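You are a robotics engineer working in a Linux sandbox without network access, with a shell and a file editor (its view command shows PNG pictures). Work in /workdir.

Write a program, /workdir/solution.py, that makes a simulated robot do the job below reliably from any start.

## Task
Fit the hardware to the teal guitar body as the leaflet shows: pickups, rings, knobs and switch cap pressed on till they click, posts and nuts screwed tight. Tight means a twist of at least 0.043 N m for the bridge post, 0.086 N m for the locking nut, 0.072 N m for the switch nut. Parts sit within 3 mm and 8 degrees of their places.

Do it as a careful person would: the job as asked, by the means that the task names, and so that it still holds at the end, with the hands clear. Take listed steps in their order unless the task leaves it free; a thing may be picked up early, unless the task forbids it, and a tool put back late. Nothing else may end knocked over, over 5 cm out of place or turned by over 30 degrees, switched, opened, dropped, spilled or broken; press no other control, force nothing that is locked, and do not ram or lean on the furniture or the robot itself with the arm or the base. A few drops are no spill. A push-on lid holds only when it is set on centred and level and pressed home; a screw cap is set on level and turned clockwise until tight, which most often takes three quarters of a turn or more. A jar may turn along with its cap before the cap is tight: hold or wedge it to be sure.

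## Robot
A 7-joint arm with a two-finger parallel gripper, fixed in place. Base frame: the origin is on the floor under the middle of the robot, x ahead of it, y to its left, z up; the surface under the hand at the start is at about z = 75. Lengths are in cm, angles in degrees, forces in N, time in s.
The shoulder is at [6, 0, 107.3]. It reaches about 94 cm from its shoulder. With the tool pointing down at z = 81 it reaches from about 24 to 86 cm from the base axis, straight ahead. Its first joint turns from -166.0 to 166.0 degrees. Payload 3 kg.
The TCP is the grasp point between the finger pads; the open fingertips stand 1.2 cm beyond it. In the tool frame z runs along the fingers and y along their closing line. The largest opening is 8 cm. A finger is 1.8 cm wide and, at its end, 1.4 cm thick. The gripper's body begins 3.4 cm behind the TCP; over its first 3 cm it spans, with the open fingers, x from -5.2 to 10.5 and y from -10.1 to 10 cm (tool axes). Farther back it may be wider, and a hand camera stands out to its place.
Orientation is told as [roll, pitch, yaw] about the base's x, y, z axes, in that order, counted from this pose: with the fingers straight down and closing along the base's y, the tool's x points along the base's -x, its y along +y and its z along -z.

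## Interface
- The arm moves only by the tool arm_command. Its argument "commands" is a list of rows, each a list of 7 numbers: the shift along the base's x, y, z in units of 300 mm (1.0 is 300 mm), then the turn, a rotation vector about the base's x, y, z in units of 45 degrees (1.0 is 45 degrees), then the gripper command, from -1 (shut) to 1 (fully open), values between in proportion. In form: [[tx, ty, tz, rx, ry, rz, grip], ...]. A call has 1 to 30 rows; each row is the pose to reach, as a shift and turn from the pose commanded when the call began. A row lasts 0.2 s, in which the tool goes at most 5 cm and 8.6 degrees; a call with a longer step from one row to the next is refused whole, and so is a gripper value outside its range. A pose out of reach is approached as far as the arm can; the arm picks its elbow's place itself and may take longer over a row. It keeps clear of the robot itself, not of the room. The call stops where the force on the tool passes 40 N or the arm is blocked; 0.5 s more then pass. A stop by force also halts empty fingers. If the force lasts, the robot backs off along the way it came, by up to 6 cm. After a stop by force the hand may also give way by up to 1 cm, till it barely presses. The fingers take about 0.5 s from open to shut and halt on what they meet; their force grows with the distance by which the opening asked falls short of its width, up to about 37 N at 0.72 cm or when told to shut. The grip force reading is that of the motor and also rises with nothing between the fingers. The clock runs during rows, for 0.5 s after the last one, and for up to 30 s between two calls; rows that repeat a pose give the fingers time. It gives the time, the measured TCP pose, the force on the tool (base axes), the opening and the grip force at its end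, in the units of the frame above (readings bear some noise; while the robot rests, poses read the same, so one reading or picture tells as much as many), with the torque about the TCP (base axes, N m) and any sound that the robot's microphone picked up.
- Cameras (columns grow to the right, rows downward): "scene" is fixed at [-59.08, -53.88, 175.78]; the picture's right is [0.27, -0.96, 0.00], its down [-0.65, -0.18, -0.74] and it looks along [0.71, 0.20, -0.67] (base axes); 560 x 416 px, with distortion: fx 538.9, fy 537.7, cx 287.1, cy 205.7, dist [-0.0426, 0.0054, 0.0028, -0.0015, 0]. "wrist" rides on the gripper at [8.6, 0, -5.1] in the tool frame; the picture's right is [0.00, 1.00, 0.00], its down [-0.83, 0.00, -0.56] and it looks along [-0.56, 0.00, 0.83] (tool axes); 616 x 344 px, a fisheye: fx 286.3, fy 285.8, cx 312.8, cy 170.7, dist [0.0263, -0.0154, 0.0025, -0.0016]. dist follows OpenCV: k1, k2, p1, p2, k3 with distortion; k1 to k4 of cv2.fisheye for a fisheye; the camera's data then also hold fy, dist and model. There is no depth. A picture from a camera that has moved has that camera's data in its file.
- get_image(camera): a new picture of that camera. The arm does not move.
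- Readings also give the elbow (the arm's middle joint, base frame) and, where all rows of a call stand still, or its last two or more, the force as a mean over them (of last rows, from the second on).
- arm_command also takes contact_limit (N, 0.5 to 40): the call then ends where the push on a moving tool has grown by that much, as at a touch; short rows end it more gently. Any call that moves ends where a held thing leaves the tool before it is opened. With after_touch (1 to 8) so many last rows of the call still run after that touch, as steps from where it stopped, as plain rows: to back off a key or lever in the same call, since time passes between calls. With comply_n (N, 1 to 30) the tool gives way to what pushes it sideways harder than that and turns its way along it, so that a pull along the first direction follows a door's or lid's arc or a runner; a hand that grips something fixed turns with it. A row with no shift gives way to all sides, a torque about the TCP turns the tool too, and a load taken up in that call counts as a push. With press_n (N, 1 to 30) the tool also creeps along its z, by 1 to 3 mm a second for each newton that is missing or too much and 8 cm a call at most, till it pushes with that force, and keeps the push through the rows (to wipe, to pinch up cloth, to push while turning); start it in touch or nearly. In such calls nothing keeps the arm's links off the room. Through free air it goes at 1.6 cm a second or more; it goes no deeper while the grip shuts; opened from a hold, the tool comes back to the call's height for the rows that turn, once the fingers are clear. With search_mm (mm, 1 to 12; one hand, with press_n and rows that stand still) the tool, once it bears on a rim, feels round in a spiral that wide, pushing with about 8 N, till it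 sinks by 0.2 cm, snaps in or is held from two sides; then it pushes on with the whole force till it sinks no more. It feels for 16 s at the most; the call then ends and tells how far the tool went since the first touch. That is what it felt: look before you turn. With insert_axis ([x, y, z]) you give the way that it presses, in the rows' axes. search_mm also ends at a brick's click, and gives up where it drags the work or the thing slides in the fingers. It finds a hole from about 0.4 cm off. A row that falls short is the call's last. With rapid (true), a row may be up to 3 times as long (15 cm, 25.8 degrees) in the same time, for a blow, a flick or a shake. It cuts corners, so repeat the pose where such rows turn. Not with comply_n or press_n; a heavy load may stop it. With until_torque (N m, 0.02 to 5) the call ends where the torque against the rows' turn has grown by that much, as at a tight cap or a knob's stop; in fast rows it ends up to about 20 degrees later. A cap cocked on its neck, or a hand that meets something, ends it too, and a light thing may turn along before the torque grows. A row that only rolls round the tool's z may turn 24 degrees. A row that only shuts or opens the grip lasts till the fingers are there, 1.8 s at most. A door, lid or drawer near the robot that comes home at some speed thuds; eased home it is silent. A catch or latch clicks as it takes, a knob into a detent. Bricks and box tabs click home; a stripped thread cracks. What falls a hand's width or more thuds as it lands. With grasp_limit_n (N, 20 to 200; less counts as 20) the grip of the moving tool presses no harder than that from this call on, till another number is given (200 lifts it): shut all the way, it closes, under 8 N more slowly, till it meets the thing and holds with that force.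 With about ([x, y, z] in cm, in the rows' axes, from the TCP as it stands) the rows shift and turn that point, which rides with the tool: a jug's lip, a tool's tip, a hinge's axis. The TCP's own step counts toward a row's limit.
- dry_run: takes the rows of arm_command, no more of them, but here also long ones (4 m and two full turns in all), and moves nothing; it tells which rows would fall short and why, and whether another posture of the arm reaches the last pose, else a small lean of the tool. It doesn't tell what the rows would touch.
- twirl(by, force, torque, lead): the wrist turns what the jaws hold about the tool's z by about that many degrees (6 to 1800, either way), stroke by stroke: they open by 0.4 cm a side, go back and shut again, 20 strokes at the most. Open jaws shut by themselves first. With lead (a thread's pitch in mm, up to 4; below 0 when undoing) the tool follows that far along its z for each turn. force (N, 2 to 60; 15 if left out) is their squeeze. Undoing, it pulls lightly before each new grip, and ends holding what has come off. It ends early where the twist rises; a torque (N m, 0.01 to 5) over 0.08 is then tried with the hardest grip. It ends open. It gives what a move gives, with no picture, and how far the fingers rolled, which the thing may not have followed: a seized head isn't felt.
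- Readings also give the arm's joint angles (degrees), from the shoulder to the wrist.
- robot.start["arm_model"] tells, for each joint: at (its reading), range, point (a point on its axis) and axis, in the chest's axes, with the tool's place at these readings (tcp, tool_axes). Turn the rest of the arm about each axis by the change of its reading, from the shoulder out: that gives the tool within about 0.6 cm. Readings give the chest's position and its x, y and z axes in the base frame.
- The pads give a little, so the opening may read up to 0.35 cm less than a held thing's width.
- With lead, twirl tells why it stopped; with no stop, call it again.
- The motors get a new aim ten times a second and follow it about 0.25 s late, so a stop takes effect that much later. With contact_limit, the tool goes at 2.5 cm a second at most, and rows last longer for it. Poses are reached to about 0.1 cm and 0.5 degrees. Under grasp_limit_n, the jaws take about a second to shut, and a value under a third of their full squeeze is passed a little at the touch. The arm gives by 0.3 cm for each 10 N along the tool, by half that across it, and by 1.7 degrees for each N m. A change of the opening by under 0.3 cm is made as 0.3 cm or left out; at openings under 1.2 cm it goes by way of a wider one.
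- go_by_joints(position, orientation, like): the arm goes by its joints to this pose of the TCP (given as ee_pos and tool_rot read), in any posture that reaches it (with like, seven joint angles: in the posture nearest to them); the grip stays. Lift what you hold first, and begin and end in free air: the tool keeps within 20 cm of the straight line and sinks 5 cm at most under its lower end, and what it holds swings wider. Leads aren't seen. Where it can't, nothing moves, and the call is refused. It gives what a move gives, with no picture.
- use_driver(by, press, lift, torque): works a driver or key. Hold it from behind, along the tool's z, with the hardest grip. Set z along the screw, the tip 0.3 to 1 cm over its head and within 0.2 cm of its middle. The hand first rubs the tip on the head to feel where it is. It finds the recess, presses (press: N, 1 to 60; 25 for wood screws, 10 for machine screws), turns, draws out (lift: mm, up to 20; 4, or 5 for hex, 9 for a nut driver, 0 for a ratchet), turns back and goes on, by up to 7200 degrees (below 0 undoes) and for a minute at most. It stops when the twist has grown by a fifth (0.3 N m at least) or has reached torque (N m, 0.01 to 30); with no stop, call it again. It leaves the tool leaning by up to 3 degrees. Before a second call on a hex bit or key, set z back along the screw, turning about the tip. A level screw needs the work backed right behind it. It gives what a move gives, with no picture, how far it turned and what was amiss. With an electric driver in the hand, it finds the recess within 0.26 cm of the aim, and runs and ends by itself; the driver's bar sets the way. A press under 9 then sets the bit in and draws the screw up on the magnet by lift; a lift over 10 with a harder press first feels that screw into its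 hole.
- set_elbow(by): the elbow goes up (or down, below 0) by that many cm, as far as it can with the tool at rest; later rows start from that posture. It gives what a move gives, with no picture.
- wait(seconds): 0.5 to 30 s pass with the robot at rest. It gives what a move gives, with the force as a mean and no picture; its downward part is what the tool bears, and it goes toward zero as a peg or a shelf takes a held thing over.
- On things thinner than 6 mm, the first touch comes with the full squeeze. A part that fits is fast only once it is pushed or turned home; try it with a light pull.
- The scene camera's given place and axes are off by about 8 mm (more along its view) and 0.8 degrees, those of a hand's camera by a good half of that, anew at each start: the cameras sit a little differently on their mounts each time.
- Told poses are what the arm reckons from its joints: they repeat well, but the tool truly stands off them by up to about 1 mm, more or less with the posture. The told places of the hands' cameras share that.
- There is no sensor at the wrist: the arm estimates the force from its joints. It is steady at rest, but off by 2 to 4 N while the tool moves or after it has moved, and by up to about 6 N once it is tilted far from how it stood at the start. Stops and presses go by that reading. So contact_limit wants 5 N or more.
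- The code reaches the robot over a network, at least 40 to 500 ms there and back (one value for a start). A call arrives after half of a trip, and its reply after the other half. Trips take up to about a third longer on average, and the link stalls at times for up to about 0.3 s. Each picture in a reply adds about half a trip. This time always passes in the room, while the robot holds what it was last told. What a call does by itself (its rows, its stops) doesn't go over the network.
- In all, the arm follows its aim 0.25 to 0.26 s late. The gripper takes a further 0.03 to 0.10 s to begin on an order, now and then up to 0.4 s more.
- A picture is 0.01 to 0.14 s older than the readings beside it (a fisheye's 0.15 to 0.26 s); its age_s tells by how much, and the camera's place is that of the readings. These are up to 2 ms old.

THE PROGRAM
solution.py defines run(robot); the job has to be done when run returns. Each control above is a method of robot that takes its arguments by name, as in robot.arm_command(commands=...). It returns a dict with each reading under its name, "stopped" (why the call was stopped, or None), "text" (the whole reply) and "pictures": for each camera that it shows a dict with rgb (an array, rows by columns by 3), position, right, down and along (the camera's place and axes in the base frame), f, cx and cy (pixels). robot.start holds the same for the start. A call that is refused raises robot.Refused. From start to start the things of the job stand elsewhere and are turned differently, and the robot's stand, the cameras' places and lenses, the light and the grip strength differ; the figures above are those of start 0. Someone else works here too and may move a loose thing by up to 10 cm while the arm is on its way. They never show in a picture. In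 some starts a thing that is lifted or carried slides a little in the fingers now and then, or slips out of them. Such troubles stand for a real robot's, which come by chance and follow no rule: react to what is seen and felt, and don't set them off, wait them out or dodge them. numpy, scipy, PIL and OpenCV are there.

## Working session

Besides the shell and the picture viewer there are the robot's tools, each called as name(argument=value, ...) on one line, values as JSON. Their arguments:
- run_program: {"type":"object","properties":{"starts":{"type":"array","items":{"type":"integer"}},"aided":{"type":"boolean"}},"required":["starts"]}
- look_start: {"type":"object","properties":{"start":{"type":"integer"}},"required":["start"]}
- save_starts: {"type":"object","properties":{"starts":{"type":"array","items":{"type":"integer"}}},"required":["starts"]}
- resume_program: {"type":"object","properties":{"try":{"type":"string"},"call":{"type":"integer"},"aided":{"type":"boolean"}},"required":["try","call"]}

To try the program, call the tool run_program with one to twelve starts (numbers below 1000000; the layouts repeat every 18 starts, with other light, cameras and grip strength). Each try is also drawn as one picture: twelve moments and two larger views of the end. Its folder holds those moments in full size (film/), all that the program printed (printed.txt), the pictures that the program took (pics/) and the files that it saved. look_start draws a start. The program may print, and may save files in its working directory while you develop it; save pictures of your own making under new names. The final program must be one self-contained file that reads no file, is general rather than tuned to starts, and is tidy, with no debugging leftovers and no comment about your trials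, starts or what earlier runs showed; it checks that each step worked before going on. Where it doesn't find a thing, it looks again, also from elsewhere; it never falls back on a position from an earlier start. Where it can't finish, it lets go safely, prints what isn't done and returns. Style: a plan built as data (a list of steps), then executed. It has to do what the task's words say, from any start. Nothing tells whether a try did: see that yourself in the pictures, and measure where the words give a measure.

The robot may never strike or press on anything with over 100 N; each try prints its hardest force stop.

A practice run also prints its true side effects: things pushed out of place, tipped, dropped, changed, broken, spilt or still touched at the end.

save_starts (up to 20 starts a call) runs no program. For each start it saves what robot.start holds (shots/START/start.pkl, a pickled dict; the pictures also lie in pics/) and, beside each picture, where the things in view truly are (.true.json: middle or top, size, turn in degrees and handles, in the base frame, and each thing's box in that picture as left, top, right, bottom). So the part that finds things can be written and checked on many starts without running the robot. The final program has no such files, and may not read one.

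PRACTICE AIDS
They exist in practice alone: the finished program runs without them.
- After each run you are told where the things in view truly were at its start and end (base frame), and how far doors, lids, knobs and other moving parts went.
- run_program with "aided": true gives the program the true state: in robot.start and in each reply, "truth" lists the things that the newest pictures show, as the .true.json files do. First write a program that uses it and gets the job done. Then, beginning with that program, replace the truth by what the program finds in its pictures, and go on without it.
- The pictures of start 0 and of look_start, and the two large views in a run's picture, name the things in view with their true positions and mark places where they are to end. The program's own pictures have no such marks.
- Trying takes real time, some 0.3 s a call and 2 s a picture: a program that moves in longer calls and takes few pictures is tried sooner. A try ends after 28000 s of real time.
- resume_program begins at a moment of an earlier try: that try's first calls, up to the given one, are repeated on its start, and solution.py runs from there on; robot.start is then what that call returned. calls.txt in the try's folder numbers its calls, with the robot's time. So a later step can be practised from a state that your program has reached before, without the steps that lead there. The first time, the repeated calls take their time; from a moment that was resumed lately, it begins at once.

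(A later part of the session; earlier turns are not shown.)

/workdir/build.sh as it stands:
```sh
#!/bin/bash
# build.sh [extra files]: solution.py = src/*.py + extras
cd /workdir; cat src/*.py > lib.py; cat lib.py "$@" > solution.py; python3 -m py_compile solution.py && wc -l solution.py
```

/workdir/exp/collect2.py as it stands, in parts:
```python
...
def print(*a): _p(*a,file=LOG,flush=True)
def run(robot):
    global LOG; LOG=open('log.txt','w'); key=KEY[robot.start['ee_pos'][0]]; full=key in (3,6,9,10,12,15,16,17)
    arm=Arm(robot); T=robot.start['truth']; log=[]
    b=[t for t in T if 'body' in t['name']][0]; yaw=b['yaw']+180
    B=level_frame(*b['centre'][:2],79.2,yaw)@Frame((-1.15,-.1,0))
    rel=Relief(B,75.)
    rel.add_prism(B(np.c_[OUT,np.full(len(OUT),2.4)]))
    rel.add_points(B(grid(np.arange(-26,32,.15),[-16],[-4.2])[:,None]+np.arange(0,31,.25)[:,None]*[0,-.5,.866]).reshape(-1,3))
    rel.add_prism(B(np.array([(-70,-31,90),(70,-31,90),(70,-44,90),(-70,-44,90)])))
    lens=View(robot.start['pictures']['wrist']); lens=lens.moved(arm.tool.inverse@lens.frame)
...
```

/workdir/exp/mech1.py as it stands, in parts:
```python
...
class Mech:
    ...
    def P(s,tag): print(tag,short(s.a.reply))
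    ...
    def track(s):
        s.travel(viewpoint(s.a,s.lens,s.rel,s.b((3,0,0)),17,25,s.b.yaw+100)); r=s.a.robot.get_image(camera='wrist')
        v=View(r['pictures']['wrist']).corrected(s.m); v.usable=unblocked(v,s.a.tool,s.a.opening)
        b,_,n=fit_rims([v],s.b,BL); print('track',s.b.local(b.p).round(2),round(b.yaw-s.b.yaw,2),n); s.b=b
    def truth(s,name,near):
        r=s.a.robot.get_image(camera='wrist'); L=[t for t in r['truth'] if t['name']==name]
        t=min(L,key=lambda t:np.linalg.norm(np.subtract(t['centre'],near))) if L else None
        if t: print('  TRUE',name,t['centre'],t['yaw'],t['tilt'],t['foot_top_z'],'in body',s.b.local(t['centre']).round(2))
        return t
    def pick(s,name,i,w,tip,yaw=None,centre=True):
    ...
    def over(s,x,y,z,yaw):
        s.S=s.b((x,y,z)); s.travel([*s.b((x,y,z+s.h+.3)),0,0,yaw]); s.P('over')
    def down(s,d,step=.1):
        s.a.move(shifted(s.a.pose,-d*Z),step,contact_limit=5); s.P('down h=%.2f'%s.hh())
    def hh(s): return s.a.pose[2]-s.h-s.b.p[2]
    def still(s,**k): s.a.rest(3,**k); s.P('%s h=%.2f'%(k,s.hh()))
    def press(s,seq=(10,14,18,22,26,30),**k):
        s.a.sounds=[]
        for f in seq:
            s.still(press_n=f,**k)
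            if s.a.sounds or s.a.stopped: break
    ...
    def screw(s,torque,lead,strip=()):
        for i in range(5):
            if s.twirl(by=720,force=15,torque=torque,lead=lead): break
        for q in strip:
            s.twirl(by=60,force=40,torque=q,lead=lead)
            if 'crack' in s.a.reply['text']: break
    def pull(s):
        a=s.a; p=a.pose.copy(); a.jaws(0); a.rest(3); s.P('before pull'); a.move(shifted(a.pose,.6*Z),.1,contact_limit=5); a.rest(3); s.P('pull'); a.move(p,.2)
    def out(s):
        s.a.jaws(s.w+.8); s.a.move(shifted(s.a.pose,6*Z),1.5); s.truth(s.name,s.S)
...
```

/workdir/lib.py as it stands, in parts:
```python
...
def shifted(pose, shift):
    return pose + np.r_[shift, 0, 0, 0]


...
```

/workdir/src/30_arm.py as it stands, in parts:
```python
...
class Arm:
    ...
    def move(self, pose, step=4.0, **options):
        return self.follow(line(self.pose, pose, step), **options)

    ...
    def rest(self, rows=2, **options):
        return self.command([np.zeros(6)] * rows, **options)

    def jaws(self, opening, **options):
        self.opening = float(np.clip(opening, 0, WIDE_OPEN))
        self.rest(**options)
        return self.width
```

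```bash
cd /workdir && cut -c1-250 runs/011_start16/printed.txt; cut -c1-250 runs/011_start3/printed.txt | tail -12
```

```text
n 375 0.153 [52.653 11.266 79.169 89.242] [-0.215 -0.441 -0.147  0.25   1.311 -0.902]
pick t: 27.9 | ee_pos: [64.0, 38.58, 78.79] | tool_rot: [0.2, 0.1, -1.9] | mean force: [1.16, -0.07, 0.34] | grip_width: 3.74
stopped stopped in row 5: the force on the tool changed by as much as was asked; the commanded pose now lies on the row's line, as far along as the tool got
down t: 34.1 | ee_pos: [52.72, 22.04, 81.63] | tool_rot: [0.1, -0.2, -0.2] | grip_width: 3.74 | stopped in row 5: the force on the tool changed by as much as was asked; cp now lies on the row's line, as far along as the tool got
{'press_n': 5} t: 35.3 | ee_pos: [52.72, 22.03, 81.62] | tool_rot: [0.2, -0.2, -0.1] | mean force: [-4.0, -2.07, 3.77] | grip_width: 3.74
{'press_n': 10} t: 36.6 | ee_pos: [52.71, 22.03, 81.61] | tool_rot: [0.2, -0.4, -0.1] | mean force: [-5.94, -2.53, 7.41] | grip_width: 3.74
{'press_n': 15} t: 37.9 | ee_pos: [52.66, 22.02, 81.46] | tool_rot: [-0.1, -0.3, -0.1] | mean force: [-8.79, -2.34, 11.9] | grip_width: 3.77
{'press_n': 20} t: 39.2 | ee_pos: [52.57, 22.03, 81.11] | tool_rot: [-0.2, -0.2, -0.1] | mean force: [-10.64, -1.63, 14.82] | grip_width: 3.74
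{'press_n': 28} t: 40.5 | ee_pos: [52.58, 22.03, 81.1] | tool_rot: [-0.1, -0.1, 0.0] | mean force: [-14.19, -2.49, 25.93] | grip_width: 3.74
  TRUE [([52.6, 22.2, 79.4], -90.0, 0, [78.3, 80.5])]
pick t: 51.8 | ee_pos: [64.23, 49.46, 77.83] | tool_rot: [0.1, 0.2, -54.1] | mean force: [0.58, -0.47, 1.27] | grip_width: 3.77
stopped stopped in row 5: the force on the tool changed by as much as was asked; the commanded pose now lies on the row's line, as far along as the tool got
down t: 58.8 | ee_pos: [52.85, 12.28, 80.66] | tool_rot: [0.3, 0.2, -0.2] | grip_width: 3.77 | stopped in row 5: the force on the tool changed by as much as was asked; cp now lies on the row's line, as far along as the tool got
{'press_n': 5} t: 60.1 | ee_pos: [52.84, 12.28, 80.63] | tool_rot: [0.2, -0.1, -0.2] | mean force: [-0.85, -1.15, 3.1] | grip_width: 3.77
{'press_n': 10} t: 61.4 | ee_pos: [52.83, 12.29, 80.61] | tool_rot: [0.0, -0.4, -0.3] | mean force: [-2.99, -1.56, 7.93] | grip_width: 3.77
{'press_n': 15} t: 62.7 | ee_pos: [52.82, 12.27, 80.58] | tool_rot: [0.1, -0.5, -0.3] | mean force: [-5.34, -2.62, 13.31] | grip_width: 3.77
{'press_n': 20} t: 64.0 | ee_pos: [52.82, 12.28, 80.57] | tool_rot: [0.1, -0.5, -0.4] | mean force: [-7.2, -3.0, 18.65] | grip_width: 3.77
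{'press_n': 28} t: 65.2 | ee_pos: [52.82, 12.28, 80.57] | tool_rot: [0.1, -0.4, -0.4] | mean force: [-9.76, -3.59, 26.09] | grip_width: 3.77
  TRUE [([52.6, 12.4, 79.4], 90.0, 0, [78.3, 80.5])]
stopped stopped in row 1: the force on the tool passed its limit at 40 N (the readings are from after the stop); the commanded pose is now the measured one
pick t: 76.2 | ee_pos: [52.69, 41.15, 77.52] | tool_rot: [0.2, -0.1, 3.3] | mean force: [-4.8, -6.27, 25.18] | grip_width: 4.55 | stops so far: 1, the hardest at 40 N | stopped in row 1: the force on the tool passed its limit at 40 N (the readings ar
stopped stopped in row 4: the force on the tool changed by as much as was asked; the commanded pose now lies on the row's line, as far along as the tool got
down t: 82.2 | ee_pos: [52.81, 22.03, 81.67] | tool_rot: [0.2, 0.2, -0.1] | grip_width: 4.55 | stops so far: 1, the hardest at 40 N | stopped in row 4: the force on the tool changed by as much as was asked; cp now lies on the row's line, as far along
{'press_n': 5, 'search_mm': 3} t: 85.8 | ee_pos: [52.7, 22.05, 80.66] | tool_rot: [0.2, 0.2, -0.1] | mean force: [0.99, 0.63, 2.19] | grip_width: 4.55 | the tool went since the first touch: [-0.1, 0.02, -1.01] | stops so far: 1, the hardest at 40 N |
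{'press_n': 10} t: 87.1 | ee_pos: [52.73, 22.07, 80.64] | tool_rot: [0.2, 0.0, -0.1] | mean force: [-1.43, -0.92, 8.72] | grip_width: 4.55 | stops so far: 1, the hardest at 40 N
{'press_n': 15} t: 88.4 | ee_pos: [52.74, 22.09, 80.63] | tool_rot: [0.2, 0.0, -0.1] | mean force: [-3.69, -1.84, 14.66] | grip_width: 4.55 | stops so far: 1, the hardest at 40 N
{'press_n': 20} t: 89.6 | ee_pos: [52.78, 22.12, 80.57] | tool_rot: [0.2, -0.2, -0.2] | mean force: [-3.94, -1.13, 18.2] | grip_width: 4.55 | stops so far: 1, the hardest at 40 N
{'press_n': 28} t: 90.8 | ee_pos: [52.76, 22.08, 80.71] | tool_rot: [0.2, -0.2, -0.1] | mean force: [-5.91, -2.06, 25.26] | grip_width: 4.55 | stops so far: 2, the hardest at 40 N | stopped in row 3: the force on the tool passed its limit at 40 N (th
  TRUE [([52.6, 22.2, 79.7], -90.0, 0, [79.3, 80.0])]
pick t: 102.6 | ee_pos: [52.26, 49.31, 77.53] | tool_rot: [0.2, -0.2, 3.1] | mean force: [-0.57, -2.95, 7.07] | grip_width: 4.55 | stops so far: 2, the hardest at 40 N
stopped stopped in row 4: the force on the tool changed by as much as was asked; the commanded pose now lies on the row's line, as far along as the tool got
down t: 109.6 | ee_pos: [52.71, 12.31, 81.57] | tool_rot: [-0.2, 0.1, 0.1] | grip_width: 4.55 | stops so far: 2, the hardest at 40 N | stopped in row 4: the force on the tool changed by as much as was asked; cp now lies on the row's line, as far alon
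{'press_n': 5, 'search_mm': 3} t: 119.3 | ee_pos: [52.6, 12.23, 80.72] | tool_rot: [0.3, -0.7, 0.4] | mean force: [1.97, -1.4, 3.71] | grip_width: 4.55 | the tool went since the first touch: [-0.11, -0.08, -0.01] | stops so far: 2, the hardest at 40 
{'press_n': 10} t: 120.6 | ee_pos: [52.65, 12.23, 80.7] | tool_rot: [0.3, -0.9, 0.4] | mean force: [0.22, 1.57, 9.29] | grip_width: 4.55 | stops so far: 2, the hardest at 40 N
{'press_n': 15} t: 121.9 | ee_pos: [52.67, 12.22, 80.68] | tool_rot: [0.3, -0.9, 0.4] | mean force: [-1.19, 2.19, 14.67] | grip_width: 4.55 | stops so far: 2, the hardest at 40 N
{'press_n': 20} t: 123.2 | ee_pos: [52.64, 12.26, 80.59] | tool_rot: [0.1, -0.8, 0.4] | mean force: [-3.1, 2.23, 18.34] | grip_width: 4.55 | heard: snap | stops so far: 2, the hardest at 40 N
{'press_n': 28} t: 124.5 | ee_pos: [52.64, 12.26, 80.59] | tool_rot: [0.1, -0.8, 0.4] | mean force: [-5.63, 2.33, 27.42] | grip_width: 4.55 | stops so far: 2, the hardest at 40 N
  TRUE [([52.6, 12.4, 79.6], -90.0, 0, [79.2, 79.9])]
pick t: 65.7 | ee_pos: [69.48, -20.22, 77.6] | tool_rot: [-0.1, 0.0, 0.0] | mean force: [-0.26, 0.52, 1.17] | grip_width: 0.0 | stops so far: 1, the hardest at 40 N
stopped stopped in row 5: the force on the tool changed by as much as was asked; the commanded pose now lies on the row's line, as far along as the tool got
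down t: 73.7 | ee_pos: [53.63, 7.52, 80.97] | tool_rot: [-0.2, 0.0, 44.9] | grip_width: 0.0 | stops so far: 1, the hardest at 40 N | stopped in row 5: the force on the tool changed by as much as was asked; cp now lies on the row's line, as far along 
{'press_n': 5, 'search_mm': 4} t: 77.0 | ee_pos: [53.44, 7.73, 81.04] | tool_rot: [-0.3, 0.1, 44.9] | mean force: [-1.5, -0.93, 5.79] | grip_width: 0.0 | the tool went since the first touch: [-0.18, 0.21, 0.04] | stops so far: 2, the hardest at 40 N 
twirl {'by': 360, 'force': 15, 'torque': 0.05, 'lead': 0.5} t: 79.5 | ee_pos: [53.46, 7.74, 81.0] | tool_rot: [-0.3, 0.1, 44.9] | mean force: [-0.21, -0.22, 0.35] | grip_width: 0.0 | stops so far: 2, the hardest at 40 N | fingers rolled: 0.0 | stroke
  TRUE []
pick t: 92.9 | ee_pos: [46.76, -13.57, 77.54] | tool_rot: [0.1, -0.2, -0.1] | mean force: [-0.39, 0.24, 0.17] | grip_width: 1.69 | stops so far: 2, the hardest at 40 N
stopped stopped in row 4: the force on the tool changed by as much as was asked; the commanded pose now lies on the row's line, as far along as the tool got
down t: 100.6 | ee_pos: [60.99, 7.55, 81.09] | tool_rot: [-0.2, -0.1, 44.9] | grip_width: 1.69 | stops so far: 2, the hardest at 40 N | stopped in row 4: the force on the tool changed by as much as was asked; cp now lies on the row's line, as far alo
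{'press_n': 5, 'search_mm': 4} t: 111.1 | ee_pos: [60.96, 7.94, 80.86] | tool_rot: [0.0, -0.2, 45.0] | mean force: [-0.06, -0.55, 4.91] | grip_width: 1.69 | the tool went since the first touch: [-0.03, 0.4, -0.24] | stops so far: 2, the hardest at 40
twirl {'by': 360, 'force': 15, 'torque': 0.05, 'lead': 0.5} t: 138.4 | ee_pos: [60.96, 7.9, 80.83] | tool_rot: [-0.3, -0.5, 45.1] | mean force: [0.24, 0.22, -0.69] | grip_width: 2.72 | stops so far: 2, the hardest at 40 N | fingers rolled: 360.0 | st
  TRUE [([61.0, 7.9, 80.5], -147.0, 0, [79.5, 81.5])]
```

```bash
cd /workdir && cat > exp/mech2.py <<'E'
def go(s,k):
    print('EXP',k); Y=s.b.yaw; a=s.a
    def pushtop(x,top,**kw):
        a.jaws(s.w+1); a.move(shifted(a.pose,2.5*Z),1.); s.truth(s.name,s.S); a.jaws(0); s.h=1.2+top
        s.down(2.5); s.press(**kw)
        if not a.sounds:
            for i in range(6):
                a.move(shifted(a.pose,-.06*Z)); a.rest(3); s.P('push h=%.2f'%s.hh())
                if a.sounds or a.reply.get('mean force',a.reply['ft_force'])[2]>36: break
        a.move(shifted(a.pose,6*Z),1.5); s.truth(s.name,s.S)
    if k in (16,9,3):
        for name,x in (('chrome pickup',10.8),('black pickup',1)):
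            if s.N[name][0]['tilt']>3: continue
            s.track(); s.pick(name,0,3.8,1.15); s.over(x,0,0,s.b.yaw-90); s.down(1.7)
            if s.hh()>-.5: s.still(press_n=5,search_mm=3)
            a.sounds=[]
            if k!=9: s.press(comply_n=2)
            if not a.sounds: pushtop(x,2.2,**({'comply_n':2} if k!=3 else {}))
            else: s.pull(); s.out()
    if k==0:
        s.track(); s.pick('switch plate',0,3.4,-.15,0); s.over(15,-8.4,2.3,Y-90); s.down(2.7,.15); s.out()
        s.track(); s.pick('switch nut',0,1.8,.05,Y-90+90,False); s.over(15,-8.4,2.3,Y-90); s.down(2.5,.15); s.still(press_n=5,search_mm=3)
        s.screw(.11,1); s.out()
Mech.go=go
E
sed -i 's/full=key in (3,6,9,10,12,15,16,17)/full=key in (10,12,15,17)/; s/KEY\[robot.start\[.ee_pos.\]\[0\]\]/KEY.get(robot.start["ee_pos"][0],0)/g' exp/collect2.py && ./build.sh exp/collect2.py exp/mech1.py exp/mech2.py; python3 dev/lay.py | cut -c1-250
```

```text
690 solution.py
0 [ 38. -22.] -135.0 CP:16 BP:17 R:11 sn:180 cap:90
1 [63.  6.] -90.0 p:38 R:18 cap:90
2 [33. 42.] -45.0 p:125 R:13 R:13 cap:90 k:41
3 [58. 11.] -90.0 B:90 cap:90 k:33
4 [53.  6.] -90.0 T:12 n:180 sn:180 cap:90 k:90
5 [43. 11.] -90.0 cap:90
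6 [40. 42.] -45.0 R:15 cap:90
7 [53. 11.] -90.0 p:125 CP:17 BP:23 cap:90
8 [43. -4.] -90.0 n:90 CP:19 cap:90
9 [48.  6.] -90.0 n:180 sn:90 cap:90 k:40
10 [48. 11.] -90.0 B:15 CP:27 BP:19 cap:90 k:38
11 [ 45. -29.] -135.0 B:90 BP:15 sn:45 cap:90
12 [36. 38.] -45.0 T:13 p:125 BP:16 cap:90 k:40
13 [53. 16.] -90.0 B:180 p:46 p:125 BP:17 sn:180 cap:90
14 [43.  6.] -90.0 B:22 p:37 BP:17 cap:90 k:43
15 [48. 11.] -90.0 p:125 n:180 BP:17 sn:48 cap:90 k:40
16 [53. 11.] -90.0 T:11 p:125 cap:90 k:45
17 [48. 11.] -90.0 T:15 CP:25 R:13 sn:49 cap:90 k:90
[-42.35 -18.  ] [-21.25  16.2 ]
[ 24.55 -15.8 ] [45.27346315 16.5       ]
```

run_program(starts=[16,9,3,18,10,12,15,17], aided=true)

```text
start 16: the program ran to its end; ended at 134 s after 91 calls; force stops 0; side effects: none; picture: runs/016_start16/film.png
truly, at the start (base frame, cm): teal guitar body middle [52.6, 12.5, 78.2], turned -90.0 degrees; tailpiece middle [62.5, -30.6, 76.4], turned -159.0 degrees; bridge middle [43.1, -30.0, 75.6], turned 90.0 degrees; switch plate middle [44.0, 49.2, 77.2], turned -87.0 degrees; bridge post middle [52.0, -29.0, 77.1], turned 16.0 degrees; bridge post middle [36.5, -21.2, 75.7], turned -162.0 degrees; locking nut middle [42.0, -27.2, 76.7], turned 101.0 degrees; locking nut middle [54.9, -21.5, 76.7], turned -149.0 degrees; chrome pickup middle [64.0, 38.6, 77.2], turned -92.0 degrees; black pickup middle [64.0, 49.5, 77.2], turned 36.0 degrees; pickup ring middle [52.5, 40.9, 76.5], turned -87.0 degrees; pickup ring middle [52.1, 49.2, 76.5], turned -87.0 degrees; switch nut middle [51.2, 55.0, 75.3], turned 173.0 degrees; switch cap middle [39.8, 51.8, 76.7], turned -131.0 degrees; control knob middle [39.8, -16.1, 76.8], turned 162.0 degrees; control knob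 middle [44.9, -11.9, 76.4], turned 117.0 degrees
truly, at the end (base frame, cm): teal guitar body middle [52.6, 12.5, 78.2], turned -90.0 degrees; tailpiece middle [62.5, -30.6, 76.4], turned -159.0 degrees; bridge middle [43.1, -30.0, 75.6], turned 90.0 degrees; switch plate middle [44.0, 49.2, 77.2], turned -87.0 degrees; bridge post middle [52.0, -29.0, 77.1], turned 16.0 degrees; bridge post middle [36.5, -21.2, 75.7], turned -162.0 degrees; locking nut middle [42.0, -27.2, 76.7], turned 101.0 degrees; locking nut middle [54.9, -21.5, 76.7], turned -149.0 degrees; chrome pickup middle [52.6, 22.2, 79.3], turned -90.0 degrees; black pickup middle [52.6, 12.4, 79.3], turned -90.0 degrees; pickup ring middle [52.5, 40.9, 76.5], turned -87.0 degrees; pickup ring middle [52.1, 49.2, 76.5], turned -87.0 degrees; switch nut middle [51.2, 55.0, 75.3], turned 173.0 degrees; switch cap middle [39.9, 51.7, 76.7], turned -42.0 degrees; control knob middle [39.8, -16.1, 76.8], turned 162.0 degrees; control knob middle [44.9, -11.9, 76.4], turned 117.0 degrees

start 9: the program crashed; ended at 46 s after 33 calls; force stops 0; side effects: none; picture: runs/016_start9/film.png
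truly, at the start (base frame, cm): teal guitar body middle [47.6, 7.5, 78.2], turned -90.0 degrees; tailpiece middle [59.4, -33.8, 76.7], turned -17.0 degrees; bridge middle [53.5, -23.8, 76.8], turned 57.0 degrees; switch plate middle [41.0, 45.6, 77.2], turned -94.0 degrees; bridge post middle [48.6, -35.3, 76.0], turned 162.0 degrees; bridge post middle [43.4, -20.5, 77.1], turned -56.0 degrees; locking nut middle [40.6, -35.1, 75.6], turned -128.0 degrees; locking nut middle [53.5, -14.9, 75.6], turned -83.0 degrees; chrome pickup middle [61.8, 34.0, 77.2], turned 168.0 degrees; black pickup middle [58.6, 44.2, 77.2], turned -94.0 degrees; pickup ring middle [42.4, 35.3, 76.5], turned 116.0 degrees; pickup ring middle [52.2, 34.4, 76.5], turned -4.0 degrees; switch nut middle [57.6, 49.5, 75.9], turned -6.0 degrees; switch cap middle [33.5, 42.7, 75.5], turned -105.0 degrees; control knob middle [37.1, -16.9, 76.3], turned -109.0 degrees; control knob middle [41.5, -29.3, 76.8], turned -58.0 degrees
truly, at the end (base frame, cm): teal guitar body middle [47.6, 7.5, 78.2], turned -90.0 degrees; tailpiece middle [59.4, -33.8, 76.7], turned -17.0 degrees; bridge middle [53.5, -23.8, 76.8], turned 57.0 degrees; switch plate middle [41.0, 45.6, 77.2], turned -94.0 degrees; bridge post middle [48.6, -35.3, 76.0], turned 162.0 degrees; bridge post middle [43.4, -20.5, 77.1], turned -56.0 degrees; locking nut middle [40.6, -35.1, 75.6], turned -128.0 degrees; locking nut middle [53.5, -14.9, 75.6], turned -83.0 degrees; chrome pickup middle [71.0, 33.4, 76.2], turned 8.0 degrees; black pickup middle [58.6, 44.2, 77.2], turned -94.0 degrees; pickup ring middle [42.4, 35.3, 76.5], turned 116.0 degrees; pickup ring middle [52.2, 34.4, 76.5], turned -4.0 degrees; switch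 nut middle [57.6, 49.5, 75.9], turned -6.0 degrees; switch cap middle [33.5, 42.7, 75.5], turned -105.0 degrees; control knob middle [37.1, -16.9, 76.3], turned -109.0 degrees; control knob middle [41.5, -29.3, 76.8], turned -58.0 degrees
Traceback (most recent call last):
  File "solution.py", line 575, in run
    Mech(arm,rel,lens,b,m,seen).go(KEY.get(robot.start["ee_pos"][0],0))
    ~~~~~~~~~~~~~~~~~~~~~~~~~~~~~~^^^^^^^^^^^^^^^^^^^^^^^^^^^^^^^^^^^^^
  File "solution.py", line 680, in go
    s.track(); s.pick(name,0,3.8,1.15); s.over(x,0,0,s.b.yaw-90); s.down(1.7)
                                        ~~~~~~^^^^^^^^^^^^^^^^^^
  File "solution.py", line 610, in over
    s.S=s.b((x,y,z)); s.travel([*s.b((x,y,z+s.h+.3)),0,0,yaw]); s.P('over')
                      ~~~~~~~~^^^^^^^^^^^^^^^^^^^^^^^^^^^^^^^^
  File "solution.py", line 585, in travel
    pose=np.array(pose,float); pose=travel(s.a,np.r_[pose[:2],max(pose[2],0),pose[3:]],s.rel,np.array([[0,0,1.6]])); s.a.settle(pose)
                                    ~~~~~~^^^^^^^^^^^^^^^^^^^^^^^^^^^^^^^^^^^^^^^^^^^^^^^^^^^^^^^^^^^^^^^^^^^^^^^^^
  File "solution.py", line 382, in travel
    raise Trouble(f"the hand did not get there: {arm.stopped}")
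<run_path>.Trouble: the hand did not get there: stopped in row 7: the held thing left the tool; the commanded pose is now the measured one

start 3: the program crashed; ended at 89 s after 51 calls; force stops 0; side effects: none; picture: runs/016_start3/film.png
truly, at the start (base frame, cm): teal guitar body middle [57.6, 12.5, 78.2], turned -90.0 degrees; tailpiece middle [66.0, -26.4, 76.7], turned -90.0 degrees; bridge middle [51.4, -31.0, 75.6], turned -24.0 degrees; switch plate middle [47.8, 48.8, 77.2], turned -81.0 degrees; bridge post middle [69.4, -20.2, 77.1], turned -133.0 degrees; bridge post middle [46.7, -13.5, 77.1], turned 168.0 degrees; locking nut middle [59.6, -23.2, 76.7], turned 89.0 degrees; locking nut middle [44.7, -17.1, 76.7], turned 14.0 degrees; chrome pickup middle [68.9, 42.7, 77.2], turned -108.0 degrees; black pickup middle [67.6, 54.5, 77.2], turned 154.0 degrees; pickup ring middle [57.2, 41.6, 76.5], turned -81.0 degrees; pickup ring middle [53.4, 51.3, 76.5], turned 159.0 degrees; switch nut middle [45.4, 51.0, 76.5], turned -107.0 degrees; switch cap middle [61.1, 55.9, 75.5], turned 78.0 degrees; control knob middle [71.9, -30.3, 76.3], turned 159.0 degrees; control knob middle [53.9, -14.8, 76.8], turned -145.0 degrees
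truly, at the end (base frame, cm): teal guitar body middle [57.5, 12.5, 78.2], turned -90.0 degrees; tailpiece middle [66.0, -26.4, 76.7], turned -90.0 degrees; bridge middle [51.4, -31.0, 75.6], turned -24.0 degrees; switch plate middle [47.8, 48.8, 77.2], turned -81.0 degrees; bridge post middle [69.4, -20.2, 77.1], turned -133.0 degrees; bridge post middle [46.7, -13.5, 77.1], turned 168.0 degrees; locking nut middle [59.6, -23.2, 76.7], turned 89.0 degrees; locking nut middle [44.7, -17.1, 76.7], turned 14.0 degrees; chrome pickup middle [57.6, 22.2, 79.3], turned -90.0 degrees; black pickup middle [67.6, 54.5, 77.2], turned 154.0 degrees; pickup ring middle [57.2, 41.6, 76.5], turned -81.0 degrees; pickup ring middle [53.4, 51.3, 76.5], turned 159.0 degrees; switch nut middle [45.4, 51.0, 76.5], turned -107.0 degrees; switch cap middle [61.1, 55.9, 75.5], turned 78.0 degrees; control knob middle [71.9, -30.3, 76.3], turned 159.0 degrees; control knob middle [53.9, -14.8, 76.8], turned -145.0 degrees
Traceback (most recent call last):
  File "solution.py", line 575, in run
    Mech(arm,rel,lens,b,m,seen).go(KEY.get(robot.start["ee_pos"][0],0))
    ~~~~~~~~~~~~~~~~~~~~~~~~~~~~~~^^^^^^^^^^^^^^^^^^^^^^^^^^^^^^^^^^^^^
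  File "solution.py", line 680, in go
    s.track(); s.pick(name,0,3.8,1.15); s.over(x,0,0,s.b.yaw-90); s.down(1.7)
               ~~~~~~^^^^^^^^^^^^^^^^^
  File "solution.py", line 601, in pick
    s.travel([*t['centre'][:2],t['foot_top_z'][0]+tip+1.2+3,0,0,y]); u=s.truth(name,t['centre']) or t
    ~~~~~~~~^^^^^^^^^^^^^^^^^^^^^^^^^^^^^^^^^^^^^^^^^^^^^^^^^^^^^^^
  File "solution.py", line 585, in travel
    pose=np.array(pose,float); pose=travel(s.a,np.r_[pose[:2],max(pose[2],0),pose[3:]],s.rel,np.array([[0,0,1.6]])); s.a.settle(pose)
                                    ~~~~~~^^^^^^^^^^^^^^^^^^^^^^^^^^^^^^^^^^^^^^^^^^^^^^^^^^^^^^^^^^^^^^^^^^^^^^^^^
  File "solution.py", line 371, in travel
    first, stops = route(arm, goal, relief, load, extra_height)
                   ~~~~~^^^^^^^^^^^^^^^^^^^^^^^^^^^^^^^^^^^^^^^
  File "solution.py", line 365, in route
    raise Trouble("there is no clear way for the hand")
<run_path>.Trouble: there is no clear way for the hand

start 18: the program ran to its end; ended at 272 s after 74 calls; force stops 0; side effects: none; picture: runs/016_start18/film.png
truly, at the start (base frame, cm): teal guitar body middle [38.9, -21.2, 78.2], turned -135.0 degrees; tailpiece middle [16.6, -59.1, 76.7], turned -172.0 degrees; bridge middle [19.4, -52.0, 76.8], turned -129.0 degrees; switch plate middle [60.5, 11.0, 77.2], turned -135.0 degrees; bridge post middle [14.9, -43.2, 77.1], turned 142.0 degrees; bridge post middle [25.5, -48.1, 77.1], turned 58.0 degrees; locking nut middle [2.2, -40.3, 76.7], turned 19.0 degrees; locking nut middle [6.4, -36.8, 76.7], turned -35.0 degrees; chrome pickup middle [68.8, -13.6, 77.1], turned -169.0 degrees; black pickup middle [75.0, -6.9, 77.2], turned -121.0 degrees; pickup ring middle [56.2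, -0.4, 76.5], turned -16.0 degrees; pickup ring middle [70.2, 7.9, 76.3], turned -56.0 degrees; switch nut middle [66.1, 14.0, 75.4], turned 113.0 degrees; switch cap middle [68.5, -4.4, 76.7], turned -46.0 degrees; control knob middle [19.1, -41.0, 76.8], turned -28.0 degrees; control knob middle [3.5, -45.9, 76.8], turned -157.0 degrees
truly, at the end (base frame, cm): teal guitar body middle [38.9, -21.2, 78.2], turned -135.0 degrees; tailpiece middle [16.6, -59.1, 76.7], turned -172.0 degrees; bridge middle [19.4, -52.0, 76.8], turned -129.0 degrees; switch plate middle [54.7, -17.3, 79.3], turned -73.0 degrees; bridge post middle [14.9, -43.2, 77.1], turned 142.0 degrees; bridge post middle [25.5, -48.1, 77.1], turned 58.0 degrees; locking nut middle [2.2, -40.3, 76.7], turned 19.0 degrees; locking nut middle [6.4, -36.8, 76.7], turned -35.0 degrees; chrome pickup middle [68.8, -13.6, 77.1], turned -169.0 degrees; black pickup middle [75.0, -6.9, 77.2], turned -121.0 degrees; pickup ring middle [56.2, -0.4, 76.5], turned -16.0 degrees; pickup ring middle [70.2, 7.9, 76.3], turned -56.0 degrees; switch nut middle [54.6, -17.3, 79.7], turned 18.0 degrees; switch cap middle [68.5, -4.4, 76.7], turned -46.0 degrees; control knob middle [19.1, -41.0, 76.8], turned -28.0 degrees; control knob middle [3.5, -45.9, 76.8], turned -157.0 degrees

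start 10: the program ran to its end; ended at 209 s after 134 calls; force stops 0; side effects: none; picture: runs/016_start10/film.png
truly, at the start (base frame, cm): teal guitar body middle [47.6, 12.5, 78.2], turned -90.0 degrees; tailpiece middle [47.7, -11.2, 75.5], turned 92.0 degrees; bridge middle [40.3, -29.7, 76.7], turned 151.0 degrees; switch plate middle [45.9, 52.0, 77.2], turned -100.0 degrees; bridge post middle [63.5, -13.2, 76.0], turned -46.0 degrees; bridge post middle [33.4, -16.1, 76.0], turned 130.0 degrees; locking nut middle [56.0, -15.9, 76.7], turned 10.0 degrees; locking nut middle [38.8, -15.2, 76.7], turned -106.0 degrees; chrome pickup middle [39.6, 54.8, 76.8], turned -10.0 degrees; black pickup middle [63.5, 53.4, 77.0], turned 108.0 degrees; pickup ring middle [62.4, 41.3, 76.5], turned -100.0 degrees; pickup ring middle [52.6, 54.4, 76.5], turned -170.0 degrees; switch nut middle [48.6, 39.1, 76.5], turned -1.0 degrees; switch cap middle [39.5, 43.8, 76.7], turned 119.0 degrees; control knob middle [40.7, -22.4, 76.8], turned -5.0 degrees; control knob middle [58.4, -30.2, 76.3], turned -108.0 degrees
truly, at the end (base frame, cm): teal guitar body middle [47.6, 12.5, 78.2], turned -90.0 degrees; tailpiece middle [47.7, -11.2, 75.5], turned 92.0 degrees; bridge middle [40.3, -29.7, 76.7], turned 151.0 degrees; switch plate middle [45.9, 52.0, 77.2], turned -100.0 degrees; bridge post middle [33.4, -16.1, 76.0], turned 130.0 degrees; locking nut middle [38.8, -15.2, 76.7], turned -106.0 degrees; chrome pickup middle [39.6, 54.8, 76.8], turned -10.0 degrees; black pickup middle [63.5, 53.4, 77.0], turned 108.0 degrees; pickup ring middle [62.4, 41.3, 76.5], turned -100.0 degrees; pickup ring middle [52.6, 54.4, 76.5], turned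 -170.0 degrees; switch nut middle [48.6, 39.1, 76.5], turned -1.0 degrees; switch cap middle [39.5, 43.8, 76.7], turned 119.0 degrees; control knob middle [40.7, -22.4, 76.8], turned -5.0 degrees; control knob middle [33.4, -27.5, 76.2], turned -93.0 degrees; pickup rack middle [53.5, 46.1, 76.3], turned -100.0 degrees

start 12: the program ran to its end; ended at 196 s after 130 calls; force stops 0; side effects: none; picture: runs/016_start12/film.png
truly, at the start (base frame, cm): teal guitar body middle [35.4, 38.9, 78.2], turned -45.0 degrees; tailpiece middle [69.2, 13.5, 76.7], turned -109.0 degrees; bridge middle [65.6, 20.6, 76.8], turned -45.0 degrees; switch plate middle [2.9, 60.1, 77.2], turned -48.0 degrees; bridge post middle [58.0, 29.3, 75.7], turned 37.0 degrees; bridge post middle [63.4, 11.2, 77.1], turned 53.0 degrees; locking nut middle [58.8, 10.7, 76.7], turned 163.0 degrees; locking nut middle [54.0, 23.5, 75.6], turned 96.0 degrees; chrome pickup middle [24.5, 65.1, 77.2], turned 100.0 degrees; black pickup middle [16.5, 78.3, 77.1], turned 4.0 degrees; pickup ring middle [14.7, 59.1, 76.5], turned -48.0 degrees; pickup ring middle [9.1, 65.3, 76.5], turned -48.0 degrees; switch nut middle [2.0, 56.5, 76.5], turned 2.0 degrees; switch cap middle [6.3, 55.6, 76.7], turned 68.0 degrees; control knob middle [47.0, 12.7, 76.8], turned -123.0 degrees; control knob middle [61.5, 4.8, 76.3], turned 54.0 degrees
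truly, at the end (base frame, cm): teal guitar body middle [35.4, 38.9, 78.2], turned -45.0 degrees; tailpiece middle [69.2, 13.5, 76.7], turned -109.0 degrees; bridge middle [65.6, 20.6, 76.8], turned -45.0 degrees; switch plate middle [2.9, 60.1, 77.2], turned -48.0 degrees; bridge post middle [58.0, 29.3, 75.7], turned 37.0 degrees; bridge post middle [63.4, 11.2, 77.1], turned 53.0 degrees; locking nut middle [58.8, 10.7, 76.7], turned 163.0 degrees; locking nut middle [54.0, 23.5, 75.6], turned 96.0 degrees; chrome pickup middle [24.5, 65.1, 77.2], turned 100.0 degrees; black pickup middle [16.5, 78.3, 77.1], turned 4.0 degrees; pickup ring middle [14.7, 59.1, 76.5], turned -48.0 degrees; pickup ring middle [9.1, 65.3, 76.5], turned -48.0 degrees; switch nut middle [2.0, 56.5, 76.5], turned 2.0 degrees; switch cap middle [6.3, 55.6, 76.7], turned 68.0 degrees; control knob middle [47.0, 12.7, 76.8], turned -123.0 degrees; control knob middle [61.5, 4.8, 76.3], turned 54.0 degrees

start 15: the program ran to its end; ended at 216 s after 139 calls; force stops 0; side effects: none; picture: runs/016_start15/film.png
truly, at the start (base frame, cm): teal guitar body middle [47.6, 12.5, 78.2], turned -90.0 degrees; tailpiece middle [55.3, -29.4, 76.7], turned -107.0 degrees; bridge middle [45.5, -12.8, 76.8], turned -95.0 degrees; switch plate middle [40.1, 48.9, 77.2], turned -92.0 degrees; bridge post middle [56.8, -24.5, 77.1], turned 170.0 degrees; bridge post middle [56.3, -12.1, 75.7], turned -3.0 degrees; locking nut middle [63.2, -12.8, 75.6], turned -117.0 degrees; locking nut middle [46.2, -24.7, 76.7], turned 98.0 degrees; chrome pickup middle [58.2, 38.8, 77.2], turned -82.0 degrees; black pickup middle [63.3, 49.4, 77.1], turned 94.0 degrees; pickup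 ring middle [48.0, 40.0, 76.5], turned -92.0 degrees; pickup ring middle [38.3, 48.0, 76.5], turned -93.0 degrees; switch nut middle [36.6, 53.4, 75.9], turned -17.0 degrees; switch cap middle [41.2, 36.8, 76.7], turned -1.0 degrees; control knob middle [37.0, -19.6, 76.8], turned -70.0 degrees; control knob middle [42.4, -29.4, 76.3], turned -152.0 degrees
truly, at the end (base frame, cm): teal guitar body middle [47.6, 12.5, 78.2], turned -90.0 degrees; tailpiece middle [55.3, -29.4, 76.7], turned -107.0 degrees; bridge middle [45.5, -12.8, 76.8], turned -95.0 degrees; switch plate middle [40.1, 48.9, 77.2], turned -92.0 degrees; bridge post middle [56.8, -24.5, 77.1], turned 170.0 degrees; bridge post middle [56.3, -12.1, 75.7], turned -3.0 degrees; locking nut middle [63.2, -12.8, 75.6], turned -117.0 degrees; locking nut middle [46.2, -24.7, 76.7], turned 98.0 degrees; chrome pickup middle [58.2, 38.8, 77.2], turned -82.0 degrees; black pickup middle [63.3, 49.4, 77.1], turned 94.0 degrees; pickup ring middle [48.0, 40.0, 76.5], turned -92.0 degrees; pickup ring middle [38.3, 48.0, 76.5], turned -93.0 degrees; switch nut middle [36.6, 53.4, 75.9], turned -17.0 degrees; switch cap middle [41.2, 36.8, 76.7], turned -1.0 degrees; control knob middle [37.0, -19.6, 76.8], turned -70.0 degrees; control knob middle [42.4, -29.4, 76.3], turned -152.0 degrees

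start 17: the program ran to its end; ended at 212 s after 128 calls; force stops 0; side effects: none; picture: runs/016_start17/film.png
truly, at the start (base frame, cm): teal guitar body middle [47.6, 12.5, 78.2], turned -90.0 degrees; tailpiece middle [56.6, -29.6, 76.3], turned 65.0 degrees; bridge middle [61.3, -20.6, 76.8], turned -97.0 degrees; switch plate middle [40.5, 50.4, 77.2], turned -92.0 degrees; bridge post middle [52.3, -22.9, 77.1], turned -36.0 degrees; bridge post middle [35.8, -28.0, 76.0], turned 53.0 degrees; locking nut middle [44.4, -20.5, 76.7], turned -43.0 degrees; locking nut middle [33.6, -15.7, 75.6], turned -40.0 degrees; chrome pickup middle [40.5, 36.5, 76.8], turned -95.0 degrees; black pickup middle [58.2, 49.5, 77.2], turned -92.0 degrees; pickup ring middle [50.1, 40.4, 76.5], turned 6.0 degrees; pickup ring middle [34.7, 45.2, 76.5], turned -115.0 degrees; switch nut middle [59.2, 54.2, 75.9], turned -20.0 degrees; switch cap middle [42.5, 45.4, 76.7], turned 3.0 degrees; control knob middle [39.4, -11.9, 76.3], turned -174.0 degrees; control knob middle [46.1, -15.0, 76.8], turned -116.0 degrees
truly, at the end (base frame, cm): teal guitar body middle [47.6, 12.5, 78.2], turned -90.0 degrees; tailpiece middle [56.6, -29.6, 76.3], turned 65.0 degrees; bridge middle [61.3, -20.6, 76.8], turned -97.0 degrees; switch plate middle [40.5, 50.4, 77.2], turned -92.0 degrees; bridge post middle [52.3, -22.9, 77.1], turned -36.0 degrees; bridge post middle [35.8, -28.0, 76.0], turned 53.0 degrees; locking nut middle [44.4, -20.5, 76.7], turned -43.0 degrees; locking nut middle [32.7, -8.9, 75.6], turned -48.0 degrees; chrome pickup middle [40.5, 36.5, 76.8], turned -95.0 degrees; black pickup middle [58.2, 49.5, 77.2], turned -92.0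 degrees; pickup ring middle [50.1, 40.4, 76.5], turned 6.0 degrees; pickup ring middle [34.7, 45.2, 76.5], turned -115.0 degrees; switch nut middle [59.2, 54.2, 75.9], turned -20.0 degrees; switch cap middle [42.5, 45.4, 76.7], turned 3.0 degrees; control knob middle [39.4, -11.9, 76.3], turned -174.0 degrees; control knob middle [46.1, -15.0, 76.8], turned -116.0 degrees
```

```bash
cd /workdir; for s in 16 9 3 18; do echo "== $s"; tail -n +2 runs/016_start$s/log.txt | sed 's/J\[[^]]*\]//' | cut -c1-170; done; tail -8 runs/016_start9/calls.txt | cut -c1-200
```

```text
== 16
EXP 16
track [ 0.02 -0.08  0.  ] -0.14 73
  TRUE chrome pickup [64.0, 38.6, 77.2] -92.0 0 [76.1, 78.3] in body [ 27.55 -10.59  -1.9 ]
pick chrome pickup [63.95, 38.61, 78.46] F[-0.1 -0.5  1.7] w3.77  | 
over [52.96, 22.13, 81.73] F[ 0.9 -0.5 -1.5] w3.77  | 
down h=-0.00 [52.97, 22.15, 81.46] F[-0.2 -1.   1.2] w3.77  | stopped in row 6: the force on the tool changed by as much a
{'press_n': 5, 'search_mm': 3} h=-0.83 [52.64, 22.1, 80.63] F[-0.5 -1.8  3.8] w3.77  | the tool went since the first touch: [-0.37, -0.05, -0.83] | stopped in row 3: it s
{'press_n': 10, 'comply_n': 2} h=-0.83 [52.64, 22.1, 80.63] F[-1.7 -2.6  8.3] w3.77  | 
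{'press_n': 14, 'comply_n': 2} h=-0.83 [52.63, 22.1, 80.63] F[-0.8 -3.2 11.1] w3.77  | 
{'press_n': 18, 'comply_n': 2} h=-0.84 [52.63, 22.1, 80.62] F[-1.3 -3.2 16.6] w3.77  | 
{'press_n': 22, 'comply_n': 2} h=-0.84 [52.63, 22.1, 80.62] F[-1.2 -2.4 20. ] w3.77  | 
{'press_n': 26, 'comply_n': 2} h=-0.84 [52.62, 22.1, 80.62] F[-1.3 -2.6 23.8] w3.77  | 
{'press_n': 30, 'comply_n': 2} h=-0.84 [52.62, 22.1, 80.62] F[-1.5 -4.2 28.8] w3.77  | 
  TRUE chrome pickup [52.7, 22.2, 79.4] -90.0 0 [78.3, 80.5] in body [10.85  0.26  0.3 ]
down h=-0.56 [52.38, 22.02, 81.94] F[ 0.1 -0.3  0. ] w0.0  | stopped in row 3: the force on the tool changed by as much a
{'press_n': 10, 'comply_n': 2} h=-0.59 [52.38, 22.03, 81.91] F[-1.4 -1.6  9.7] w0.0  | 
{'press_n': 14, 'comply_n': 2} h=-0.59 [52.38, 22.04, 81.91] F[-1.1 -1.3 12.9] w0.0  | 
{'press_n': 18, 'comply_n': 2} h=-0.69 [52.34, 22.01, 81.81] F[-2.6 -2.2 16.9] w0.0  | heard: snap
  TRUE chrome pickup [52.6, 22.2, 79.3] -90.0 0 [78.2, 80.4] in body [10.84  0.36  0.2 ]
SHORT [54.07 14.56 89.44  0.    0.    8.42] [54.07, 14.56, 89.47] F[1.  1.  0.2] w0.0  | 
track [ 0.01 -0.03  0.  ] -2.87 21
  TRUE black pickup [64.0, 49.5, 77.2] 36.0 0 [76.1, 78.3] in body [38.9  -8.32 -1.9 ]
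pick black pickup [63.98, 49.47, 78.48] F[1.7 0.1 1.2] w3.77  | 
over [52.72, 12.35, 81.83] F[-0.3 -1.2 -1.5] w3.77  | 
down h=-0.05 [52.76, 12.35, 81.43] F[ 0.6 -1.2  0.3] w3.77  | stopped in row 6: the force on the tool changed by as much a
{'press_n': 5, 'search_mm': 3} h=-0.90 [52.76, 12.31, 80.58] F[ 1.4 -0.2  2.8] w3.77  | the tool went since the first touch: [-0.01, -0.02, -0.82] | stopped in row 3: it 
{'press_n': 10, 'comply_n': 2} h=-0.91 [52.77, 12.32, 80.57] F[-1.8 -0.8  7.9] w3.77  | 
{'press_n': 14, 'comply_n': 2} h=-0.91 [52.77, 12.32, 80.57] F[-3.4 -1.2 13. ] w3.77  | 
{'press_n': 18, 'comply_n': 2} h=-0.91 [52.77, 12.32, 80.57] F[-0.8 -0.9 15.4] w3.77  | 
{'press_n': 22, 'comply_n': 2} h=-0.91 [52.77, 12.32, 80.57] F[-2.  -1.3 20.8] w3.77  | 
{'press_n': 26, 'comply_n': 2} h=-0.91 [52.77, 12.32, 80.57] F[-2.8 -1.5 23.7] w3.77  | 
{'press_n': 30, 'comply_n': 2} h=-0.91 [52.77, 12.32, 80.57] F[-2.1 -1.6 27.5] w3.77  | 
  TRUE black pickup [52.6, 12.4, 79.4] -90.0 0 [78.3, 80.5] in body [1.03 0.17 0.3 ]
down h=-0.56 [52.51, 12.26, 81.94] F[1.6 0.8 0.8] w0.0  | stopped in row 3: the force on the tool changed by as much a
{'press_n': 10, 'comply_n': 2} h=-0.58 [52.55, 12.28, 81.92] F[-0.1  0.3  8.4] w0.0  | 
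{'press_n': 14, 'comply_n': 2} h=-0.59 [52.56, 12.27, 81.91] F[-0.7 -0.  13.6] w0.0  | 
{'press_n': 18, 'comply_n': 2} h=-0.69 [52.51, 12.27, 81.81] F[-0.7 -0.1 16.9] w0.0  | heard: snap
  TRUE black pickup [52.6, 12.4, 79.3] -90.0 0 [78.2, 80.4] in body [1.03 0.17 0.2 ]
== 9
EXP 9
track [ 0.02 -0.05  0.  ] 0.07 87
SHORT [61.8  34.   81.45  0.    0.   78.  ] [61.76, 33.99, 81.43] F[-1.1 -0.3 -1.4] w5.4  | 
  TRUE chrome pickup [61.8, 34.0, 77.2] 168.0 0 [76.1, 78.3] in body [ 27.57 -14.14  -1.95]
pick chrome pickup [61.8, 33.97, 78.47] F[-0.3 -0.8  0.7] w3.76  | 
== 3
EXP 3
track [ 0.03 -0.04  0.  ] 0.06 86
SHORT [ 68.9   42.7   81.45   0.     0.   -18.  ] [68.88, 42.77, 81.4] F[ 0.5  0.3 -0.3] w5.4  | 
  TRUE chrome pickup [68.9, 42.7, 77.2] -108.0 0 [76.1, 78.3] in body [ 31.4  -11.23  -2.01]
pick chrome pickup [68.9, 42.7, 78.42] F[0.4 0.8 1.4] w3.76  | 
over [57.54, 22.13, 81.81] F[ 0.6 -0.1 -1.7] w3.76  | 
down h=-0.93 [57.59, 22.17, 80.6] F[1.7 0.  0.4] w3.76  | stopped in row 15: the force on the tool changed by as much 
{'press_n': 10, 'comply_n': 2} h=-0.95 [57.6, 22.17, 80.58] F[ 0.9 -0.4  7.3] w3.76  | 
{'press_n': 14, 'comply_n': 2} h=-0.96 [57.63, 22.19, 80.57] F[-0.2 -0.9 12.2] w3.76  | 
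{'press_n': 18, 'comply_n': 2} h=-0.98 [57.65, 22.19, 80.55] F[-0.7 -1.  15.5] w3.76  | 
{'press_n': 22, 'comply_n': 2} h=-1.08 [57.62, 22.19, 80.45] F[-1.2 -0.8 18.6] w3.76  | heard: snap
before pull [57.62, 22.19, 80.45] F[-1.4 -0.7 19.3] w3.76  | 
pull [57.62, 22.19, 80.45] F[3.6 1.3 5.6] w3.76  | 
  TRUE chrome pickup [57.6, 22.2, 79.3] -90.0 0 [78.2, 80.4] in body [10.83 -0.05  0.09]
track [-0.02  0.03  0.  ] -2.65 20
== 18
EXP 0
SHORT [ 41.55 -20.7   89.48   0.     0.   -35.46] [41.51, -20.68, 89.43] F[ 0.5 -0.1 -0.5] w8.01  | 
track [-0.   -0.05  0.  ] 0.05 79
  TRUE switch plate [60.5, 11.0, 77.2] -135.0 0 [77.1, 77.3] in body [39.03  7.96 -1.95]
pick switch plate [60.53, 11.03, 78.14] F[-0.8 -0.2 -0.9] w3.19  | 
over [54.86, -17.54, 82.8] F[-0.3  0.3  2.8] w3.19  | 
down h=0.81 [54.91, -17.59, 81.0] F[ 0.  -3.2  2.4] w3.19  | stopped in row 15: the force on the tool changed by as much 
  TRUE switch plate [54.7, -17.3, 79.3] 90.0 0 [79.2, 79.4] in body [15.03 -8.13  0.15]
SHORT [ 41.58 -20.73  89.48   0.     0.   -35.42] [41.6, -20.76, 89.52] F[-0.2 -0.8  0. ] w4.18  | 
track [0.   0.01 0.  ] 0.01 82
  TRUE switch nut [66.1, 14.0, 75.4] 113.0 180 [75.0, 75.7] in body [45.12  6.15 -3.75]
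pick switch nut [66.16, 13.94, 76.3] F[ 0.8 -3.5  5.6] w1.72  | 
over [54.82, -17.52, 83.12] F[-0.3 -2.  -1.7] w1.72  | 
down h=0.74 [54.85, -17.47, 81.19] F[-1.  -0.3  0.1] w1.72  | stopped in row 14: the force on the tool changed by as much 
{'press_n': 5, 'search_mm': 3} h=0.71 [54.75, -17.44, 81.16] F[-0.5 -0.4  4.7] w1.72  | the tool went since the first touch: [-0.07, 0.02, -0.01] | stopped in row 3: it s
twirl {'by': 720, 'force': 15, 'torque': 0.11, 'lead': 1} h=0.49 [54.69, -17.37, 80.94] F[-1.   0.1 -0.5] w2.84  | fingers rolled: 720.0 | strokes: 6
twirl {'by': 720, 'force': 15, 'torque': 0.11, 'lead': 1} h=0.29 [54.69, -17.36, 80.74] F[-1.   1.6 -0.4] w2.84  | fingers rolled: 720.0 | strokes: 6
twirl {'by': 720, 'force': 15, 'torque': 0.11, 'lead': 1} h=0.19 [54.7, -17.33, 80.64] F[-1.8 -0.8 -0.7] w2.86  | fingers rolled: 720.0 | strokes: 6
twirl {'by': 720, 'force': 15, 'torque': 0.11, 'lead': 1} h=0.19 [54.69, -17.3, 80.64] F[ 0.6 -0.4  1. ] w2.86  | fingers rolled: 2.0 | strokes: 2 | stopped: the twist at
  TRUE switch nut [54.6, -17.3, 79.7] 18.0 180 [79.4, 80.1] in body [14.95 -8.06  0.55]
26 36.5 s get_image
27 38.4 s arm_command
28 39.5 s arm_command
29 40.5 s arm_command
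30 41.5 s arm_command
31 43.2 s arm_command
32 44.2 s arm_command
33 46.1 s arm_command
```

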